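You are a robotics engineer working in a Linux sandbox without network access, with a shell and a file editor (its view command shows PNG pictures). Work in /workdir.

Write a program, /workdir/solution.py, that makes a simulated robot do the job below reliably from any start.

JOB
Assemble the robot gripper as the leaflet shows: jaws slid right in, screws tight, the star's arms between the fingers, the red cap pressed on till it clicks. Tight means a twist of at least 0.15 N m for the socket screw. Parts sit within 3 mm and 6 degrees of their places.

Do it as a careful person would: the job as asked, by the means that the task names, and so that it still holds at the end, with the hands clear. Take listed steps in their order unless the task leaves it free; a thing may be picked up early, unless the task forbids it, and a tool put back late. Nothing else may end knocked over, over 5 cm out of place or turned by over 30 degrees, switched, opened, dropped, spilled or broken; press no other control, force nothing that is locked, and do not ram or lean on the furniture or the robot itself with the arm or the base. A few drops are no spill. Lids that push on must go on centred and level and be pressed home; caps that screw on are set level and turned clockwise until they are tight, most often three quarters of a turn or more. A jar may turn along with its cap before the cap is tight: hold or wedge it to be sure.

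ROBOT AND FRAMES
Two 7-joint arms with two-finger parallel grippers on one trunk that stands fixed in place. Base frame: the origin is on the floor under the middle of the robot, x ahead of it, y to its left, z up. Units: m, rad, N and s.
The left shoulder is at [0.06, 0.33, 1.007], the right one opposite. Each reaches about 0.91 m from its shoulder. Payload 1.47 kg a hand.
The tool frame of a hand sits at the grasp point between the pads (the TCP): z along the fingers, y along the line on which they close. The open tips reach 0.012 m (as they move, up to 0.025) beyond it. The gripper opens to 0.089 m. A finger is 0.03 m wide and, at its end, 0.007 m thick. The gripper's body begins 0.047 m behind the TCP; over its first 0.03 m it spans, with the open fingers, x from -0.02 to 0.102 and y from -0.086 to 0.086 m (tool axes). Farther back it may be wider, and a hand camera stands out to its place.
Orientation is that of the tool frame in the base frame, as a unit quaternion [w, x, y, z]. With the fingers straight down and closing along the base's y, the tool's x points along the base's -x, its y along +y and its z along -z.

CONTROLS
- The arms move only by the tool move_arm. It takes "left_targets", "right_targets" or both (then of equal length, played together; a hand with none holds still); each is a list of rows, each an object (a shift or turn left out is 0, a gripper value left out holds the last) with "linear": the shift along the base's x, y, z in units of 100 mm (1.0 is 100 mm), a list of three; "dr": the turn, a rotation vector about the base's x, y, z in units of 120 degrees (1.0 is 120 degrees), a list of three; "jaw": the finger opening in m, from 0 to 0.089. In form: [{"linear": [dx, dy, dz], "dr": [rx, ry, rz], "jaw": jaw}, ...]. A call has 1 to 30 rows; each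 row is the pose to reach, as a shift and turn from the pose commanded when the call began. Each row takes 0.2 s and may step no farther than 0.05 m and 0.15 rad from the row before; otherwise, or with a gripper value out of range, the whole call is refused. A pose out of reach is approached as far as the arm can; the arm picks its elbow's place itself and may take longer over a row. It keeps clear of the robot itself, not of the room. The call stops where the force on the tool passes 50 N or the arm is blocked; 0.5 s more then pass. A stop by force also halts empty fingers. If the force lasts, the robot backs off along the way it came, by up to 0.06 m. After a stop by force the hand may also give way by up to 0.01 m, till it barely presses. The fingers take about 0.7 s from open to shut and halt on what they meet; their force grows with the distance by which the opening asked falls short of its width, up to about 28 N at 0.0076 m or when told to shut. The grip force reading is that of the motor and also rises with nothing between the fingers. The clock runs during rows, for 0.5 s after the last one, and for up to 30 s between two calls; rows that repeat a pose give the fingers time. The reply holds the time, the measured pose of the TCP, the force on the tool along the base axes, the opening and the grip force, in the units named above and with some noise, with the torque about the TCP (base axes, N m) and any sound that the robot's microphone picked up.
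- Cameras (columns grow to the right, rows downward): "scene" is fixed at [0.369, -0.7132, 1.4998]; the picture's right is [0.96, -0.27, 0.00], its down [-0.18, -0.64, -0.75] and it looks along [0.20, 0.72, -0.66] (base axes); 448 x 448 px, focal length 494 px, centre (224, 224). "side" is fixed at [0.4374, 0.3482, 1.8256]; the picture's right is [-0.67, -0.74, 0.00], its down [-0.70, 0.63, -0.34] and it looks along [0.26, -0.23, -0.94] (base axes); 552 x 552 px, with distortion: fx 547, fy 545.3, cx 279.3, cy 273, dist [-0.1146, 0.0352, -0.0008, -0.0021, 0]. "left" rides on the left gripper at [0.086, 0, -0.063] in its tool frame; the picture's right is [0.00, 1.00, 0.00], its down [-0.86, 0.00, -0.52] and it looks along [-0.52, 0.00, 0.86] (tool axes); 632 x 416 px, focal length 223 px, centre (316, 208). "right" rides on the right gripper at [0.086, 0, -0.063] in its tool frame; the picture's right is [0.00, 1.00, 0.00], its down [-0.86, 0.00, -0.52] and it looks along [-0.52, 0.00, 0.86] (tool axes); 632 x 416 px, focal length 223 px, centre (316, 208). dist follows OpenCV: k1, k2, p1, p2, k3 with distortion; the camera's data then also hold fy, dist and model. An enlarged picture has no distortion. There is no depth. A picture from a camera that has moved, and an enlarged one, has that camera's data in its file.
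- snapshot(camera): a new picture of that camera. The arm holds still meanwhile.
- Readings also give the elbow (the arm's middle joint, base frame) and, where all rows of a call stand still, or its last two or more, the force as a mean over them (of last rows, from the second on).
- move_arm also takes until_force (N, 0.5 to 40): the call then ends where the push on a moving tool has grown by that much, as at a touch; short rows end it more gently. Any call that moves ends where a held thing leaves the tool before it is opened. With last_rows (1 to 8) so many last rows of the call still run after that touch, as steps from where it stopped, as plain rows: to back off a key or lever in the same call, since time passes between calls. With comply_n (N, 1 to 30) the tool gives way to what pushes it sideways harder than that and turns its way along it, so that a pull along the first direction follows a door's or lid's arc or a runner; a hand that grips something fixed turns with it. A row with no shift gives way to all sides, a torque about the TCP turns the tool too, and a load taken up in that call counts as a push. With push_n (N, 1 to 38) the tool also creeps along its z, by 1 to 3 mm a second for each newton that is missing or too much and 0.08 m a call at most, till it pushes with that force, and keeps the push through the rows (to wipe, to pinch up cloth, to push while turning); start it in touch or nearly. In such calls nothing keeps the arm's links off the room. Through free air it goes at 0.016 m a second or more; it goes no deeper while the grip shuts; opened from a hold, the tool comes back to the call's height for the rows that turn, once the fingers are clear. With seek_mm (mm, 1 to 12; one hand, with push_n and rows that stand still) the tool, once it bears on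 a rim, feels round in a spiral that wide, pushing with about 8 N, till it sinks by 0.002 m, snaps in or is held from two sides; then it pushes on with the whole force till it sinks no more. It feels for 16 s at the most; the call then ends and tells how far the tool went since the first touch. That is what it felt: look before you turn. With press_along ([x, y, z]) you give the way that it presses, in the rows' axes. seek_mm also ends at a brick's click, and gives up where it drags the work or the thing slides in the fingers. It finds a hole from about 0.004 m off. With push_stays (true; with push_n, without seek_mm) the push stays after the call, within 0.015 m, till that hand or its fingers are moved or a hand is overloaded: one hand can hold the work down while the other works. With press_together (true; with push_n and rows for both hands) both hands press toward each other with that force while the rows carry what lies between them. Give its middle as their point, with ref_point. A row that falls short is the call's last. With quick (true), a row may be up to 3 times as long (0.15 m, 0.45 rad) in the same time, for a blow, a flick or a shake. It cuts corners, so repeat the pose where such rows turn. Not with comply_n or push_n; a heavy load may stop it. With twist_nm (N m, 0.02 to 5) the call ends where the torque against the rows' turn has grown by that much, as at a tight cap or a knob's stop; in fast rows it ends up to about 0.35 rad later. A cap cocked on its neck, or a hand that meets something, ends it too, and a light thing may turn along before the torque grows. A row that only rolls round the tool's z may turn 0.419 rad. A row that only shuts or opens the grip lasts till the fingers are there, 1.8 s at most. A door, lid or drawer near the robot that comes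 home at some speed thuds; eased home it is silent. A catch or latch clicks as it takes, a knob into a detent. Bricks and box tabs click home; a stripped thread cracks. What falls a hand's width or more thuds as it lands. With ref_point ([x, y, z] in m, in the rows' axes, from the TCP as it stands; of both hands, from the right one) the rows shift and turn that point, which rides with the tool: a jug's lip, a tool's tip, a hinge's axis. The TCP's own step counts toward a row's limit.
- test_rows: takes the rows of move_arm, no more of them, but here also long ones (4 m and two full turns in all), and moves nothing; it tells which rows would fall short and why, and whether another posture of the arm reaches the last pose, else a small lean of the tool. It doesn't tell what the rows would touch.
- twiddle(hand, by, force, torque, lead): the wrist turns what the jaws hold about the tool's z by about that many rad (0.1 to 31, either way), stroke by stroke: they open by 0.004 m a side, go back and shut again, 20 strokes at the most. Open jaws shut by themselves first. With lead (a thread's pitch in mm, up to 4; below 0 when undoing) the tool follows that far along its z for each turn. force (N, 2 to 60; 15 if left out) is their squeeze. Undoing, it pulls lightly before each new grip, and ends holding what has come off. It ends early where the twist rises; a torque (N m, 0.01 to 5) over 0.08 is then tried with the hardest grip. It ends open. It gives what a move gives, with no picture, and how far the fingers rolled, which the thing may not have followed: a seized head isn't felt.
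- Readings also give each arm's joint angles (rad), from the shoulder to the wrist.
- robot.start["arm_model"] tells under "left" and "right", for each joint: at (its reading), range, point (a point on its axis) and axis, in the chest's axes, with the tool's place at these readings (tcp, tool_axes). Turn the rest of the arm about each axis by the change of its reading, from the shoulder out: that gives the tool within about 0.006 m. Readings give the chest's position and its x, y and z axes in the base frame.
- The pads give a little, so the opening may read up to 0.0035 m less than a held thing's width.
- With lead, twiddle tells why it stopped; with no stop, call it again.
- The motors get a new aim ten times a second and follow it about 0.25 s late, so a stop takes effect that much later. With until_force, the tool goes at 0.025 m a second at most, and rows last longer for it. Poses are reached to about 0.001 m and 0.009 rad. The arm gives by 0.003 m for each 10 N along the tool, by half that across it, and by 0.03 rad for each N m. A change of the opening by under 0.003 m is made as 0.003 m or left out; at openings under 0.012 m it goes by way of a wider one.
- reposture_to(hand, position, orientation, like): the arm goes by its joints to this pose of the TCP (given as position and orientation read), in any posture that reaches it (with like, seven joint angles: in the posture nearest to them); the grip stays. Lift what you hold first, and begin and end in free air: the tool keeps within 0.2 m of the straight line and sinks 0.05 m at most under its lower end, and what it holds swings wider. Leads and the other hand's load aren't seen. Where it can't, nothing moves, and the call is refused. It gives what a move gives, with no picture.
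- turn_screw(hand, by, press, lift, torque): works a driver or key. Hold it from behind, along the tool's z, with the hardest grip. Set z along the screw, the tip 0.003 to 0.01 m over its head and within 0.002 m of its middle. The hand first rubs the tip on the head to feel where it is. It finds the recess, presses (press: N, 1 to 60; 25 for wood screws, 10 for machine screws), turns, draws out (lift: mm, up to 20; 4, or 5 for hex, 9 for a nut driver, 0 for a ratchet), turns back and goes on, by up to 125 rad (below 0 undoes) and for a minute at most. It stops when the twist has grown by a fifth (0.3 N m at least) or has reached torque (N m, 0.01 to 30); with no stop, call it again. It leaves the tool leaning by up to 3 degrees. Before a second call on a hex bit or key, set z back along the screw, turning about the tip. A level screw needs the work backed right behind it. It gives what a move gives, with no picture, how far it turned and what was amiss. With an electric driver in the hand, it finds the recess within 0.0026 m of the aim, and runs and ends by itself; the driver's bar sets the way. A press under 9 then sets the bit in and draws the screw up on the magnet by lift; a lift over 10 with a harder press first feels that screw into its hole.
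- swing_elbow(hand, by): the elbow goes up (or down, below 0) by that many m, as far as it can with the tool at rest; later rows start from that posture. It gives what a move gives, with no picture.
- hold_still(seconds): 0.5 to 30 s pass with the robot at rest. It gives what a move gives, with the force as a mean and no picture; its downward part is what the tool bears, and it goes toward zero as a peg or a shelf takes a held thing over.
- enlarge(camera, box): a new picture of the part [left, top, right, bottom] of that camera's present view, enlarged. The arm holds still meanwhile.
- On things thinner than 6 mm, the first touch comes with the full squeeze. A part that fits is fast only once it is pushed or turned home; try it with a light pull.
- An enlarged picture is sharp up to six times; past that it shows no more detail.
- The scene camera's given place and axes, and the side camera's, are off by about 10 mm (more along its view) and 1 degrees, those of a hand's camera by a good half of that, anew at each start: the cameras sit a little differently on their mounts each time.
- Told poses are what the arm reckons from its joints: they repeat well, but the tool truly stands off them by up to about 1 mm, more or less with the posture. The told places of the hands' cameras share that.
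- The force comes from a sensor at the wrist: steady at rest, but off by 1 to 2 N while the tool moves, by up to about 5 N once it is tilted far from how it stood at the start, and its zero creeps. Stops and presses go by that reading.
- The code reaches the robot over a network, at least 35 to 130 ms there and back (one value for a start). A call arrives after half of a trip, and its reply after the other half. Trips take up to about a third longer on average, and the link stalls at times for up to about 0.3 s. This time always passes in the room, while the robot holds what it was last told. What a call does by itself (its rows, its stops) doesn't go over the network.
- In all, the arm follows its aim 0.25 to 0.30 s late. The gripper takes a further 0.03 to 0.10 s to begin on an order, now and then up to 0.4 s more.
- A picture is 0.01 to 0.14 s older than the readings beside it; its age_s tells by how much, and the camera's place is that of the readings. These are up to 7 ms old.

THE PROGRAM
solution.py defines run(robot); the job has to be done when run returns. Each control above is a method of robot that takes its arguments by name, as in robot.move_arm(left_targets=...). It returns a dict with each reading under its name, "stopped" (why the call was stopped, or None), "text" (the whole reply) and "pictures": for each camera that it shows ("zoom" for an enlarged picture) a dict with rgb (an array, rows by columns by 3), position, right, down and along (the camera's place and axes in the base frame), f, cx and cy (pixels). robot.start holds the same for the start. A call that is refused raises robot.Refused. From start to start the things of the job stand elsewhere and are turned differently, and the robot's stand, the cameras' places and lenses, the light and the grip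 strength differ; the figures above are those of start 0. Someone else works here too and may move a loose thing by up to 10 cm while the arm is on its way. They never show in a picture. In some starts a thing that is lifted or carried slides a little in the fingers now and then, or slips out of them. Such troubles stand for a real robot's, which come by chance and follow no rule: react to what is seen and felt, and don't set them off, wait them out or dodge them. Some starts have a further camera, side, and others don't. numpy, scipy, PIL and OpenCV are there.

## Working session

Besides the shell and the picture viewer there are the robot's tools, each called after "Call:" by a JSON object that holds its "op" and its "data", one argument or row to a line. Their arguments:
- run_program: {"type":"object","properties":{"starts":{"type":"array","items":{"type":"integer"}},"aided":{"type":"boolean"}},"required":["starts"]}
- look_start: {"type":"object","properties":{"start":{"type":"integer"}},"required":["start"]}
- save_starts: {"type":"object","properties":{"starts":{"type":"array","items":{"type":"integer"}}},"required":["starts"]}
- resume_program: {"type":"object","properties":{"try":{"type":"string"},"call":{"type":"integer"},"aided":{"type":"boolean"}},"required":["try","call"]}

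Start 0 reads:
clock: 0.0
left_position: [0.387, 0.2531, 1.0815]
left_orientation: [0.001, 0.001, 1.0, 0.002]
left_ft_force: [0.0, 0.0, 0.0]
left_torque: [0.0, 0.0, 0.0]
left_gripper_width: 0.0887
left_gripper_force: 0.0
left_joint angles: [1.442, -0.819, -0.775, 2.129, -0.541, 1.653, -2.339]
left_elbow: [0.0721, 0.521, 1.235]
right_position: [0.3761, -0.11, 1.1178]
right_orientation: [0.0, 0.001, 1.0, 0.0]
right_ft_force: [0.0, 0.0, 0.0]
right_torque: [0.0, 0.0, 0.0]
right_gripper_width: 0.0887
right_gripper_force: 0.0
right_joint angles: [0.983, -0.318, -0.302, 1.915, -0.093, 1.531, -2.442]
right_elbow: [0.0491, -0.3751, 1.3011]
chest position: [-0.0, 0.0, 1.007]
chest axes: [[1.0, -0.0004, 0.0], [0.0004, 1.0, 0.0], [0.0, 0.0, 1.0]]
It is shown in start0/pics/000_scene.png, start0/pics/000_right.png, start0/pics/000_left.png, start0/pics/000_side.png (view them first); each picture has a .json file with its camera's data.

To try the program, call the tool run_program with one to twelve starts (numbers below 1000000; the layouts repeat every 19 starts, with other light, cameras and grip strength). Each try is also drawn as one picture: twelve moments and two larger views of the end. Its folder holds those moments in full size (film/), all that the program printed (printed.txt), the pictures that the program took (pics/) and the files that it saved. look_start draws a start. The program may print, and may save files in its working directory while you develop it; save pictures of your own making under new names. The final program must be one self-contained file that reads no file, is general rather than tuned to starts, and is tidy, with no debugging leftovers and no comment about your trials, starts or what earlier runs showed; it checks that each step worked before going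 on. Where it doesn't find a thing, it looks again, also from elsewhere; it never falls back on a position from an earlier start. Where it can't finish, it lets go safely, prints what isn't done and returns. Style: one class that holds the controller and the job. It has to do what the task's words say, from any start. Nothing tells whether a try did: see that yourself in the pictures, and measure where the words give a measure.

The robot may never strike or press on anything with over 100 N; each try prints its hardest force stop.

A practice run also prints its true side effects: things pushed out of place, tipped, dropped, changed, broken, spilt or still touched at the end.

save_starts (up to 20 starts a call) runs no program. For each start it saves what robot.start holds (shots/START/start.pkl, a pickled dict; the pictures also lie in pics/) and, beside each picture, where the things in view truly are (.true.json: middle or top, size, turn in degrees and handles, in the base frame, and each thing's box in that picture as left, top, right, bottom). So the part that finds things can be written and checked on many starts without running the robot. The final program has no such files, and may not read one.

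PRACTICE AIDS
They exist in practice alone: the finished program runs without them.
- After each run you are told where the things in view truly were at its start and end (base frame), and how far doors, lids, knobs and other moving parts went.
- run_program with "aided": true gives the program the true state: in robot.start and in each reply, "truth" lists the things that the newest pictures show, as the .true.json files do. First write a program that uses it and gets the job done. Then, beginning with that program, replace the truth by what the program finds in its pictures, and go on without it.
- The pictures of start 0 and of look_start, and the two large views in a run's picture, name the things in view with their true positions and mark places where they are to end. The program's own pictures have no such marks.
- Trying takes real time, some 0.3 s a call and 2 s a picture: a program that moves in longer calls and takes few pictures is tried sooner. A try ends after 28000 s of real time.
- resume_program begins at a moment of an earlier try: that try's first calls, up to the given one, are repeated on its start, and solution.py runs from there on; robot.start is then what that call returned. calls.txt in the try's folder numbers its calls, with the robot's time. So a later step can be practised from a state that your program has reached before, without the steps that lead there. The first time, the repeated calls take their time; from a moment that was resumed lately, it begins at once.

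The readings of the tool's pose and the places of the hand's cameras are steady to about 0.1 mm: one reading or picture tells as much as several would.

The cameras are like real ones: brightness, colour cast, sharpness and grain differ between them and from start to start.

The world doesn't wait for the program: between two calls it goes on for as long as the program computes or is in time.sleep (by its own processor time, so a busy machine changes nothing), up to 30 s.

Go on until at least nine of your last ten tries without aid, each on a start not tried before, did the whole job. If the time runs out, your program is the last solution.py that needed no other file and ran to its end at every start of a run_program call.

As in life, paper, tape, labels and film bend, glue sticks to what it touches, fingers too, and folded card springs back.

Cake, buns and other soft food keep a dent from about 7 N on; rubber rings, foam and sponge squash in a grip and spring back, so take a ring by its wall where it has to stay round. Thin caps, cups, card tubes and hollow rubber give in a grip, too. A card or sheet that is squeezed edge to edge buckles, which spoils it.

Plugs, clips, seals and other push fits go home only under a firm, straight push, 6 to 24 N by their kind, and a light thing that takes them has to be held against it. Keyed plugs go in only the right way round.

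```bash
cd /workdir; ls -laR . | head -50; for f in start0/pics/*.json; do echo $f; cat $f; echo; done; nproc; free -g; python3 -c "import cv2, scipy, numpy; print(cv2.__version__, scipy.__version__, numpy.__version__)"
```

```text
.:
total 16
drwxr-xr-x  4 agent agent 4096 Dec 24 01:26 .
drwxr-xr-x 22 root  root  4096 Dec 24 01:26 ..
drwxr-xr-x  2 agent agent 4096 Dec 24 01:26 pics
drwxr-xr-x  3 agent agent 4096 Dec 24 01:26 start0

./pics:
total 8
drwxr-xr-x 2 agent agent 4096 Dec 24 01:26 .
drwxr-xr-x 4 agent agent 4096 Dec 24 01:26 ..

./start0:
total 12
drwxr-xr-x 3 agent agent 4096 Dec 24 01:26 .
drwxr-xr-x 4 agent agent 4096 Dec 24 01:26 ..
drwxr-xr-x 2 agent agent 4096 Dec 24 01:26 pics

./start0/pics:
total 1524
drwxr-xr-x 2 agent agent   4096 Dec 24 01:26 .
drwxr-xr-x 3 agent agent   4096 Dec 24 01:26 ..
-rw-r--r-- 1 agent agent    194 Jan  1  1970 000_left.json
-rw-r--r-- 1 agent agent 379669 Jan  1  1970 000_left.png
-rw-r--r-- 1 agent agent    192 Jan  1  1970 000_right.json
-rw-r--r-- 1 agent agent 372543 Jan  1  1970 000_right.png
-rw-r--r-- 1 agent agent    195 Jan  1  1970 000_scene.json
-rw-r--r-- 1 agent agent 338821 Jan  1  1970 000_scene.png
-rw-r--r-- 1 agent agent    278 Jan  1  1970 000_side.json
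-rw-r--r-- 1 agent agent 441598 Jan  1  1970 000_side.png
start0/pics/000_left.json
{"position": [0.3014, 0.2537, 1.1439], "right": [0.002, 1.0, 0.0048], "down": [0.8557, -0.0042, 0.5174], "along": [0.5174, 0.0031, -0.8557], "f": 223.4, "cx": 316.0, "cy": 208.0, "age_s": 0.104}
start0/pics/000_right.json
{"position": [0.2902, -0.11, 1.1811], "right": [0.001, 1.0, 0.0009], "down": [0.8564, -0.0013, 0.5163], "along": [0.5163, 0.0002, -0.8564], "f": 223.4, "cx": 316.0, "cy": 208.0, "age_s": 0.11}
start0/pics/000_scene.json
{"position": [0.369, -0.7132, 1.4998], "right": [0.9638, -0.2666, 0.0], "down": [-0.1763, -0.6373, -0.7502], "along": [0.2, 0.7231, -0.6612], "f": 493.8, "cx": 224.0, "cy": 224.0, "age_s": 0.109}
start0/pics/000_side.json
{"position": [0.4374, 0.3482, 1.8256], "right": [-0.6706, -0.7418, 0.0], "down": [-0.6964, 0.6296, -0.3445], "along": [0.2555, -0.231, -0.9388], "f": 547.0, "cx": 279.3, "cy": 273.0, "fy": 545.3, "dist": [-0.1146, 0.0352, -0.0008, -0.0021, 0], "model": "radial", "age_s": 0.137}
2
               total        used        free      shared  buff/cache   available
Mem:               3           0           3           0           0           3
Swap:              0           0           0
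4.12.0 1.16.1 2.3.5
```

View /workdir/start0/pics/000_scene.png

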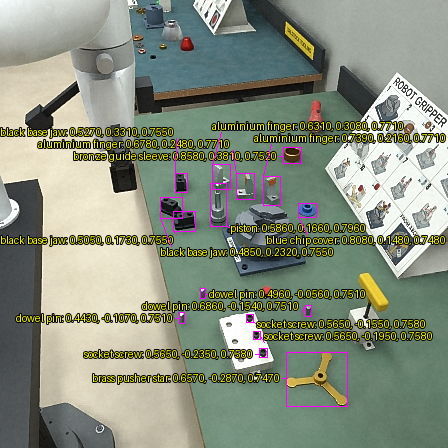

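View /workdir/start0/pics/000_right.png

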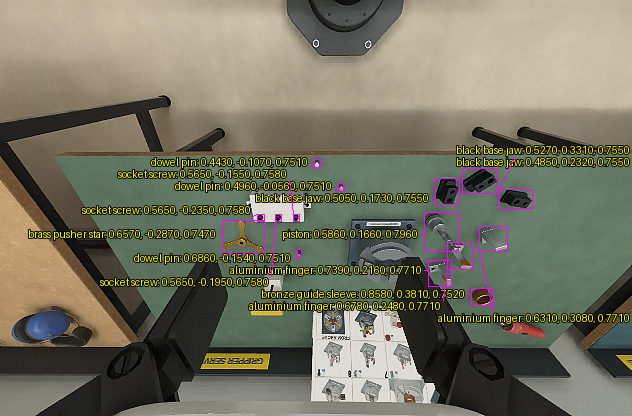

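View /workdir/start0/pics/000_left.png

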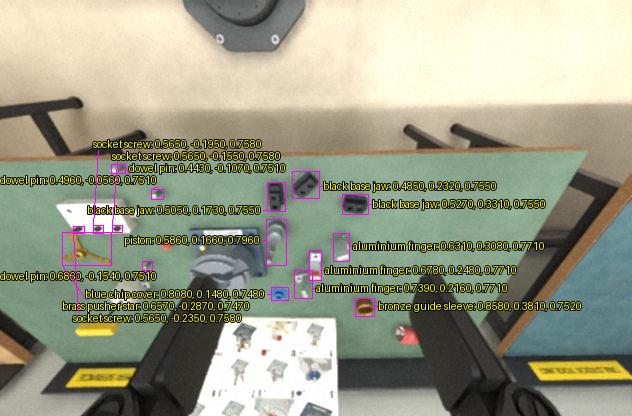

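View /workdir/start0/pics/000_side.png

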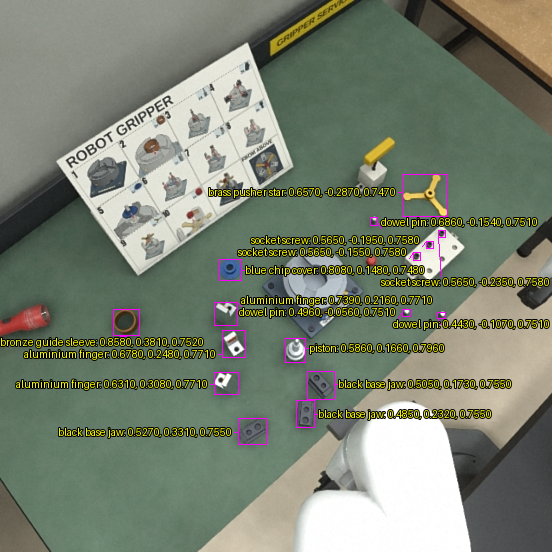

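Call:
{"op": "save_starts", "data": {
  "starts": [0,1,2,3,4,5,6,7,8,9,10,11,12,13,14,15,16,17,18]
}}

```text
shots/0: start.pkl, pics/000_scene.true.json, pics/000_right.true.json, pics/000_left.true.json, pics/000_side.true.json
shots/1: start.pkl, pics/000_scene.true.json, pics/000_right.true.json, pics/000_left.true.json, pics/000_side.true.json
shots/2: start.pkl, pics/000_scene.true.json, pics/000_right.true.json, pics/000_left.true.json, pics/000_side.true.json
shots/3: start.pkl, pics/000_scene.true.json, pics/000_right.true.json, pics/000_left.true.json, pics/000_side.true.json
shots/4: start.pkl, pics/000_scene.true.json, pics/000_right.true.json, pics/000_left.true.json, pics/000_side.true.json
shots/5: start.pkl, pics/000_scene.true.json, pics/000_right.true.json, pics/000_left.true.json, pics/000_side.true.json
shots/6: start.pkl, pics/000_scene.true.json, pics/000_right.true.json, pics/000_left.true.json, pics/000_side.true.json
shots/7: start.pkl, pics/000_scene.true.json, pics/000_right.true.json, pics/000_left.true.json, pics/000_side.true.json
shots/8: start.pkl, pics/000_scene.true.json, pics/000_right.true.json, pics/000_left.true.json, pics/000_side.true.json
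shots/9: start.pkl, pics/000_scene.true.json, pics/000_right.true.json, pics/000_left.true.json, pics/000_side.true.json
shots/10: start.pkl, pics/000_scene.true.json, pics/000_right.true.json, pics/000_left.true.json, pics/000_side.true.json
shots/11: start.pkl, pics/000_scene.true.json, pics/000_right.true.json, pics/000_left.true.json, pics/000_side.true.json
shots/12: start.pkl, pics/000_scene.true.json, pics/000_right.true.json, pics/000_left.true.json, pics/000_side.true.json
shots/13: start.pkl, pics/000_scene.true.json, pics/000_right.true.json, pics/000_left.true.json, pics/000_side.true.json
shots/14: start.pkl, pics/000_scene.true.json, pics/000_right.true.json, pics/000_left.true.json, pics/000_side.true.json
shots/15: start.pkl, pics/000_scene.true.json, pics/000_right.true.json, pics/000_left.true.json, pics/000_side.true.json
shots/16: start.pkl, pics/000_scene.true.json, pics/000_right.true.json, pics/000_left.true.json, pics/000_side.true.json
shots/17: start.pkl, pics/000_scene.true.json, pics/000_right.true.json, pics/000_left.true.json, pics/000_side.true.json
shots/18: start.pkl, pics/000_scene.true.json, pics/000_right.true.json, pics/000_left.true.json, pics/000_side.true.json
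```

```bash
cd /workdir; cat > solution.py <<'EOF'
def run(robot):
    print(robot.start.keys())
    print(robot.start['text'])
    print(robot.start.get('truth'))
    r = robot.enlarge(camera='side', box=[50,40,300,290])
    print(r.keys(), r['text'])
    r = robot.enlarge(camera='side', box=[60,120,160,220])
    r = robot.enlarge(camera='side', box=[120,80,220,180])
    r = robot.enlarge(camera='side', box=[190,50,290,150])
    r = robot.enlarge(camera='side', box=[100,180,200,280])
    r = robot.enlarge(camera='side', box=[150,140,250,240])
    r = robot.enlarge(camera='side', box=[200,100,300,200])
    r = robot.enlarge(camera='side', box=[255,240,365,350])
    r = robot.enlarge(camera='scene', box=[220,190,310,280])
    r = robot.enlarge(camera='scene', box=[150,150,240,240])
    r = robot.enlarge(camera='scene', box=[205,135,325,225])
    r = robot.enlarge(camera='scene', box=[170,275,280,385])
    r = robot.enlarge(camera='scene', box=[270,265,410,410])
EOF
```

```text
(no output)
```

Call:
{"op": "run_program", "data": {
  "starts": [0],
  "aided": true
}}

```text
start 0: the program ran to its end; ended at 1 s after 13 calls; force stops 0; side effects: none; picture: runs/002_start0/film.png
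truly, at the start (base frame, m): bronze guide sleeve middle [0.858, 0.381, 0.752], turned 159.0 degrees; piston middle [0.586, 0.166, 0.796], turned 48.0 degrees; blue chip cover middle [0.808, 0.148, 0.748], turned -140.0 degrees; black base jaw middle [0.505, 0.173, 0.755], turned -1.0 degrees; dowel pin middle [0.686, -0.154, 0.751], turned 35.0 degrees; aluminium finger middle [0.678, 0.248, 0.771], turned -7.0 degrees; black base jaw middle [0.485, 0.232, 0.755], turned 133.0 degrees; dowel pin middle [0.443, -0.107, 0.751], turned 35.0 degrees; aluminium finger middle [0.739, 0.216, 0.771], turned 106.0 degrees; black base jaw middle [0.527, 0.331, 0.755], turned -100.0 degrees; dowel pin middle [0.496, -0.056, 0.751], turned 56.0 degrees; aluminium finger middle [0.631, 0.308, 0.771], turned -158.0 degrees; brass pusher star middle [0.657, -0.287, 0.747], turned 142.0 degrees; socket screw middle [0.565, -0.155, 0.758], turned -90.0 degrees; socket screw middle [0.565, -0.195, 0.758], turned -90.0 degrees; socket screw middle [0.565, -0.235, 0.758], turned -90.0 degrees
truly, at the end (base frame, m): bronze guide sleeve middle [0.858, 0.381, 0.752], turned 159.0 degrees; piston middle [0.586, 0.166, 0.796], turned 48.0 degrees; blue chip cover middle [0.808, 0.148, 0.748], turned -140.0 degrees; black base jaw middle [0.505, 0.173, 0.755], turned -1.0 degrees; dowel pin middle [0.686, -0.154, 0.751], turned 35.0 degrees; aluminium finger middle [0.678, 0.248, 0.771], turned -7.0 degrees; black base jaw middle [0.485, 0.232, 0.755], turned 133.0 degrees; dowel pin middle [0.443, -0.107, 0.751], turned 35.0 degrees; aluminium finger middle [0.739, 0.216, 0.771], turned 106.0 degrees; black base jaw middle [0.527, 0.331, 0.755], turned -100.0 degrees; dowel pin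 middle [0.496, -0.056, 0.751], turned 56.0 degrees; aluminium finger middle [0.631, 0.308, 0.771], turned -158.0 degrees; brass pusher star middle [0.657, -0.287, 0.747], turned 142.0 degrees; socket screw middle [0.565, -0.155, 0.758], turned -90.0 degrees; socket screw middle [0.565, -0.195, 0.758], turned -90.0 degrees; socket screw middle [0.565, -0.235, 0.758], turned -90.0 degrees
.0004, 1.0, 0.0], [0.0, 0.0, 1.0]]
[{'name': 'bronze guide sleeve', 'centre': [0.858, 0.381, 0.752], 'size': [0.047, 0.047, 0.024], 'yaw': 159.0, 'tilt': 0, 'foot_top_z': [0.74, 0.764]}, {'name': 'piston', 'centre': [0.586, 0.166, 0.796], 'size': [0.038, 0.038, 0.111], 'yaw': 48.0, 'tilt': 0, 'foot_top_z': [0.74, 0.851]}, {'name': 'blue chip cover', 'centre': [0.808, 0.148, 0.748], 'size': [0.045, 0.045, 0.015], 'yaw': -140.0, 'tilt': 0, 'foot_top_z': [0.74, 0.755]}, {'name': 'black base jaw', 'centre': [0.505, 0.173, 0.755], 'size': [0.047, 0.03, 0.031], 'yaw': -1.0, 'tilt': 0, 'foot_top_z': [0.74, 0.771]}, {'name': 'dowel pin', 'centre': [0.686, -0.154, 0.751], 'size': [0.01, 0.01, 0.022], 'yaw': 35.0, 'tilt': 0, 'foot_top_z': [0.74, 0.762]}, {'name': 'aluminium finger', 'centre': [0.678, 0.248, 0.771], 'size': [0.04, 0.024, 0.062], 'yaw': -7.0, 'tilt': 0, 'foot_top_z': [0.74, 0.802]}, {'name': 'black base jaw', 'centre': [0.485, 0.232, 0.755], 'size': [0.047, 0.03, 0.031], 'yaw': 133.0, 'tilt': 0, 'foot_top_z': [0.74, 0.771]}, {'name': 'dowel pin', 'centre': [0.443, -0.107, 0.751], 'size': [0.01, 0.01, 0.022], 'yaw': 35.0, 'tilt': 0, 'foot_top_z': [0.74, 0.762]}, {'name': 'aluminium finger', 'centre': [0.739, 0.216, 0.771], 'size': [0.04, 0.024, 0.062], 'yaw': 106.0, 'tilt': 0, 'foot_top_z': [0.74, 0.802]}, {'name': 'black base jaw', 'centre': [0.527, 0.331, 0.755], 'size': [0.047, 0.03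, 0.031], 'yaw': -100.0, 'tilt': 0, 'foot_top_z': [0.74, 0.771]}, {'name': 'dowel pin', 'centre': [0.496, -0.056, 0.751], 'size': [0.01, 0.01, 0.022], 'yaw': 56.0, 'tilt': 0, 'foot_top_z': [0.74, 0.762]}, {'name': 'aluminium finger', 'centre': [0.631, 0.308, 0.771], 'size': [0.04, 0.024, 0.062], 'yaw': -158.0, 'tilt': 0, 'foot_top_z': [0.74, 0.802]}, {'name': 'brass pusher star', 'centre': [0.657, -0.287, 0.747], 'size': [0.106, 0.094, 0.014], 'yaw': 142.0, 'tilt': 0, 'foot_top_z': [0.74, 0.754]}, {'name': 'socket screw', 'centre': [0.565, -0.155, 0.758], 'size': [0.013, 0.013, 0.028], 'yaw': -90.0, 'tilt': 0, 'foot_top_z': [0.744, 0.772]}, {'name': 'socket screw', 'centre': [0.565, -0.195, 0.758], 'size': [0.013, 0.013, 0.028], 'yaw': -90.0, 'tilt': 0, 'foot_top_z': [0.744, 0.772]}, {'name': 'socket screw', 'centre': [0.565, -0.235, 0.758], 'size': [0.013, 0.013, 0.028], 'yaw': -90.0, 'tilt': 0, 'foot_top_z': [0.744, 0.772]}]
dict_keys(['stopped', 'text', '2.12 times; it has an f, cx and cy of its own', 'truth', 'pictures']) 2.12 times; it has an f, cx and cy of its own
```

```bash
cd /workdir; ls -R runs | head -80; cat runs/002_start0/calls.txt; cat runs/002_start0/printed.txt | head -40; ls shots/0/pics shots/1/pics; cat shots/0/pics/000_scene.true.json; python3 -c "
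from PIL import Image
import glob
for f in sorted(glob.glob('runs/002_start0/pics/*.png')): print(f, Image.open(f).size)"
```

```text
runs:
002_start0

runs/002_start0:
calls.txt
film
film.png
pics
printed.txt
solution.py

runs/002_start0/film:
00_0s.png
01_0s.png
02_0s.png
03_0s.png
04_0s.png
05_0s.png
06_1s.png
07_1s.png
08_1s.png
09_1s.png
10_1s.png
11_1s.png

runs/002_start0/pics:
000_left.json
000_left.png
000_right.json
000_right.png
000_scene.json
000_scene.png
000_side.json
000_side.png
001_zoom.json
001_zoom.png
002_zoom.json
002_zoom.png
003_zoom.json
003_zoom.png
004_zoom.json
004_zoom.png
005_zoom.json
005_zoom.png
006_zoom.json
006_zoom.png
007_zoom.json
007_zoom.png
008_zoom.json
008_zoom.png
009_zoom.json
009_zoom.png
010_zoom.json
010_zoom.png
011_zoom.json
011_zoom.png
012_zoom.json
012_zoom.png
013_zoom.json
013_zoom.png
1 0.1 s enlarge
2 0.2 s enlarge
3 0.3 s enlarge
4 0.4 s enlarge
5 0.5 s enlarge
6 0.7 s enlarge
7 0.8 s enlarge
8 0.9 s enlarge
9 1.0 s enlarge
10 1.1 s enlarge
11 1.2 s enlarge
12 1.3 s enlarge
13 1.4 s enlarge
dict_keys(['stopped', 'text', 'clock', 'left_position', 'left_orientation', 'left_ft_force', 'left_torque', 'left_gripper_width', 'left_gripper_force', 'left_joint angles', 'left_elbow', 'right_position', 'right_orientation', 'right_ft_force', 'right_torque', 'right_gripper_width', 'right_gripper_force', 'right_joint angles', 'right_elbow', 'chest position', 'chest axes', 'truth', 'pictures', 'arm_model'])
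clock: 0.0
left_position: [0.387, 0.2531, 1.0815]
left_orientation: [0.001, 0.001, 1.0, 0.002]
left_ft_force: [0.0, 0.0, 0.0]
left_torque: [0.0, 0.0, 0.0]
left_gripper_width: 0.0887
left_gripper_force: 0.0
left_joint angles: [1.442, -0.819, -0.775, 2.129, -0.541, 1.653, -2.339]
left_elbow: [0.0721, 0.521, 1.235]
right_position: [0.3761, -0.11, 1.1178]
right_orientation: [0.0, 0.001, 1.0, 0.0]
right_ft_force: [0.0, 0.0, 0.0]
right_torque: [0.0, 0.0, 0.0]
right_gripper_width: 0.0887
right_gripper_force: 0.0
right_joint angles: [0.983, -0.318, -0.302, 1.915, -0.093, 1.531, -2.442]
right_elbow: [0.0491, -0.3751, 1.3011]
chest position: [-0.0, 0.0, 1.007]
chest axes: [[1.0, -0.0004, 0.0], [0.0004, 1.0, 0.0], [0.0, 0.0, 1.0]]
[{'name': 'bronze guide sleeve', 'centre': [0.858, 0.381, 0.752], 'size': [0.047, 0.047, 0.024], 'yaw': 159.0, 'tilt': 0, 'foot_top_z': [0.74, 0.764]}, {'name': 'piston', 'centre': [0.586, 0.166, 0.796], 'size': [0.038, 0.038, 0.111], 'yaw': 48.0, 'tilt': 0, 'foot_top_z': [0.74, 0.851]}, {'name': 'blue chip cover', 'centre': [0.808, 0.148, 0.748], 'size': [0.045, 0.045, 0.015], 'yaw': -140.0, 'tilt': 0, 'foot_top_z': [0.74, 0.755]}, {'name': 'black base jaw', 'centre': [0.505, 0.173, 0.755], 'size': [0.047, 0.03, 0.031], 'yaw': -1.0, 'tilt': 0, 'foot_top_z': [0.74, 0.771]}, {'name': 'dowel pin', 'centre': [0.686, -0.154, 0.751], 'size': [0.01, 0.01, 0.022], 'yaw': 35.0, 'tilt': 0, 'foot_top_z': [0.74, 0.762]}, {'name': 'aluminium finger', 'centre': [0.678, 0.248, 0.771], 'size': [0.04, 0.024, 0.062], 'yaw': -7.0, 'tilt': 0, 'foot_top_z': [0.74, 0.802]}, {'name': 'black base jaw', 'centre': [0.485, 0.232, 0.755], 'size': [0.047, 0.03, 0.031], 'yaw': 133.0, 'tilt': 0, 'foot_top_z': [0.74, 0.771]}, {'name': 'dowel pin', 'centre': [0.443, -0.107, 0.751], 'size':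 [0.01, 0.01, 0.022], 'yaw': 35.0, 'tilt': 0, 'foot_top_z': [0.74, 0.762]}, {'name': 'aluminium finger', 'centre': [0.739, 0.216, 0.771], 'size': [0.04, 0.024, 0.062], 'yaw': 106.0, 'tilt': 0, 'foot_top_z': [0.74, 0.802]}, {'name': 'black base jaw', 'centre': [0.527, 0.331, 0.755], 'size': [0.047, 0.03, 0.031], 'yaw': -100.0, 'tilt': 0, 'foot_top_z': [0.74, 0.771]}, {'name': 'dowel pin', 'centre': [0.496, -0.056, 0.751], 'size': [0.01, 0.01, 0.022], 'yaw': 56.0, 'tilt': 0, 'foot_top_z': [0.74, 0.762]}, {'name': 'aluminium finger', 'centre': [0.631, 0.308, 0.771], 'size': [0.04, 0.024, 0.062], 'yaw': -158.0, 'tilt': 0, 'foot_top_z': [0.74, 0.802]}, {'name': 'brass pusher star', 'centre': [0.657, -0.287, 0.747], 'size': [0.106, 0.094, 0.014], 'yaw': 142.0, 'tilt': 0, 'foot_top_z': [0.74, 0.754]}, {'name': 'socket screw', 'centre': [0.565, -0.155, 0.758], 'size': [0.013, 0.013, 0.028], 'yaw': -90.0, 'tilt': 0, 'foot_top_z': [0.744, 0.772]}, {'name': 'socket screw', 'centre': [0.565, -0.195, 0.758], 'size': [0.013, 0.013, 0.028], 'yaw': -90.0, 'tilt': 0, 'foot_top_z': [0.744, 0.772]}, {'name': 'socket screw', 'centre': [0.565, -0.235, 0.758], 'size': [0.013, 0.013, 0.028], 'yaw': -90.0, 'tilt': 0, 'foot_top_z': [0.744, 0.772]}]
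dict_keys(['stopped', 'text', '2.12 times; it has an f, cx and cy of its own', 'truth', 'pictures']) 2.12 times; it has an f, cx and cy of its own
shots/0/pics:
000_left.json
000_left.png
000_left.true.json
000_right.json
000_right.png
000_right.true.json
000_scene.json
000_scene.png
000_scene.true.json
000_side.json
000_side.png
000_side.true.json

shots/1/pics:
000_left.json
000_left.png
000_left.true.json
000_right.json
000_right.png
000_right.true.json
000_scene.json
000_scene.png
000_scene.true.json
000_side.json
000_side.png
000_side.true.json
{"time_s": 0.0, "things": [{"name": "bronze guide sleeve", "centre": [0.858, 0.381, 0.752], "size": [0.047, 0.047, 0.024], "yaw": 159.0, "tilt": 0, "foot_top_z": [0.74, 0.764], "box": [283, 147, 301, 163]}, {"name": "piston", "centre": [0.586, 0.166, 0.796], "size": [0.038, 0.038, 0.111], "yaw": 48.0, "tilt": 0, "foot_top_z": [0.74, 0.851], "box": [210, 183, 226, 226]}, {"name": "blue chip cover", "centre": [0.808, 0.148, 0.748], "size": [0.045, 0.045, 0.015], "yaw": -140.0, "tilt": 0, "foot_top_z": [0.74, 0.755], "box": [298, 203, 316, 217]}, {"name": "black base jaw", "centre": [0.505, 0.173, 0.755], "size": [0.047, 0.03, 0.031], "yaw": -1.0, "tilt": 0, "foot_top_z": [0.74, 0.771], "box": [173, 211, 195, 231]}, {"name": "dowel pin", "centre": [0.686, -0.154, 0.751], "size": [0.01, 0.01, 0.022], "yaw": 35.0, "tilt": 0, "foot_top_z": [0.74, 0.762], "box": [305, 305, 311, 316]}, {"name": "aluminium finger", "centre": [0.678, 0.248, 0.771], "size": [0.04, 0.024, 0.062], "yaw": -7.0, "tilt": 0, "foot_top_z": [0.74, 0.802], "box": [236, 173, 254, 199]}, {"name": "black base jaw", "centre": [0.485, 0.232, 0.755], "size": [0.047, 0.03, 0.031], "yaw": 133.0, "tilt": 0, "foot_top_z": [0.74, 0.771], "box": [160, 197, 182, 218]}, {"name":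 "dowel pin", "centre": [0.443, -0.107, 0.751], "size": [0.01, 0.01, 0.022], "yaw": 35.0, "tilt": 0, "foot_top_z": [0.74, 0.762], "box": [179, 312, 184, 323]}, {"name": "aluminium finger", "centre": [0.739, 0.216, 0.771], "size": [0.04, 0.024, 0.062], "yaw": 106.0, "tilt": 0, "foot_top_z": [0.74, 0.802], "box": [263, 176, 280, 205]}, {"name": "black base jaw", "centre": [0.527, 0.331, 0.755], "size": [0.047, 0.03, 0.031], "yaw": -100.0, "tilt": 0, "foot_top_z": [0.74, 0.771], "box": [175, 173, 187, 192]}, {"name": "dowel pin", "centre": [0.496, -0.056, 0.751], "size": [0.01, 0.01, 0.022], "yaw": 56.0, "tilt": 0, "foot_top_z": [0.74, 0.762], "box": [200, 288, 205, 298]}, {"name": "aluminium finger", "centre": [0.631, 0.308, 0.771], "size": [0.04, 0.024, 0.062], "yaw": -158.0, "tilt": 0, "foot_top_z": [0.74, 0.802], "box": [212, 164, 230, 189]}, {"name": "brass pusher star", "centre": [0.657, -0.287, 0.747], "size": [0.106, 0.094, 0.014], "yaw": 142.0, "tilt": 0, "foot_top_z": [0.74, 0.754], "box": [286, 352, 347, 406]}, {"name": "socket screw", "centre": [0.565, -0.155, 0.758], "size": [0.013, 0.013, 0.028], "yaw": -90.0, "tilt": 0, "foot_top_z": [0.744, 0.772], "box": [246, 314, 253, 322]}, {"name": "socket screw", "centre": [0.565, -0.195, 0.758], "size": [0.013, 0.013, 0.028], "yaw": -90.0, "tilt": 0, "foot_top_z": [0.744, 0.772], "box": [253, 331, 260, 339]}, {"name": "socket screw", "centre": [0.565, -0.235, 0.758], "size": [0.013, 0.013, 0.028], "yaw": -90.0, "tilt": 0, "foot_top_z": [0.744, 0.772], "box": [259, 348, 267, 357]}]}runs/002_start0/pics/000_left.png (632, 416)
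runs/002_start0/pics/000_right.png (632, 416)
runs/002_start0/pics/000_scene.png (448, 448)
runs/002_start0/pics/000_side.png (552, 552)
runs/002_start0/pics/001_zoom.png (552, 552)
runs/002_start0/pics/002_zoom.png (552, 552)
runs/002_start0/pics/003_zoom.png (552, 552)
runs/002_start0/pics/004_zoom.png (552, 552)
runs/002_start0/pics/005_zoom.png (552, 552)
runs/002_start0/pics/006_zoom.png (552, 552)
runs/002_start0/pics/007_zoom.png (552, 552)
runs/002_start0/pics/008_zoom.png (552, 552)
runs/002_start0/pics/009_zoom.png (448, 448)
runs/002_start0/pics/010_zoom.png (448, 448)
runs/002_start0/pics/011_zoom.png (448, 448)
runs/002_start0/pics/012_zoom.png (448, 448)
runs/002_start0/pics/013_zoom.png (448, 448)
```

View /workdir/runs/002_start0/film.png

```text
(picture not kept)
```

```bash
cd /workdir; mkdir -p tools v; cat > tools/mont.py <<'EOF'
import sys
from PIL import Image
def mont(files, out, cols=3, scale=1.0):
    ims=[Image.open(f).convert('RGB') for f in files]
    if scale!=1: ims=[i.resize((int(i.width*scale),int(i.height*scale)),Image.LANCZOS) for i in ims]
    w=max(i.width for i in ims); h=max(i.height for i in ims)
    rows=(len(ims)+cols-1)//cols
    M=Image.new('RGB',(w*cols,h*rows))
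    for k,i in enumerate(ims): M.paste(i,((k%cols)*w,(k//cols)*h))
    M.save(out)
if __name__=='__main__':
    mont(sys.argv[4:], sys.argv[1], int(sys.argv[2]), float(sys.argv[3]))
EOF
P=runs/002_start0/pics; python3 tools/mont.py v/a.png 3 1 $P/00[2-7]_zoom.png; python3 tools/mont.py v/b.png 3 1 $P/00[89]_zoom.png $P/01?_zoom.png; cat $P/008_zoom.json
```

```text
{"position": [0.4374, 0.3482, 1.8256], "right": [-0.6706, -0.7418, 0.0], "down": [-0.6964, 0.6296, -0.3445], "along": [0.2555, -0.231, -0.9388], "f": 2721.4, "cx": 122.0, "cy": 165.3, "age_s": 0.109}
```

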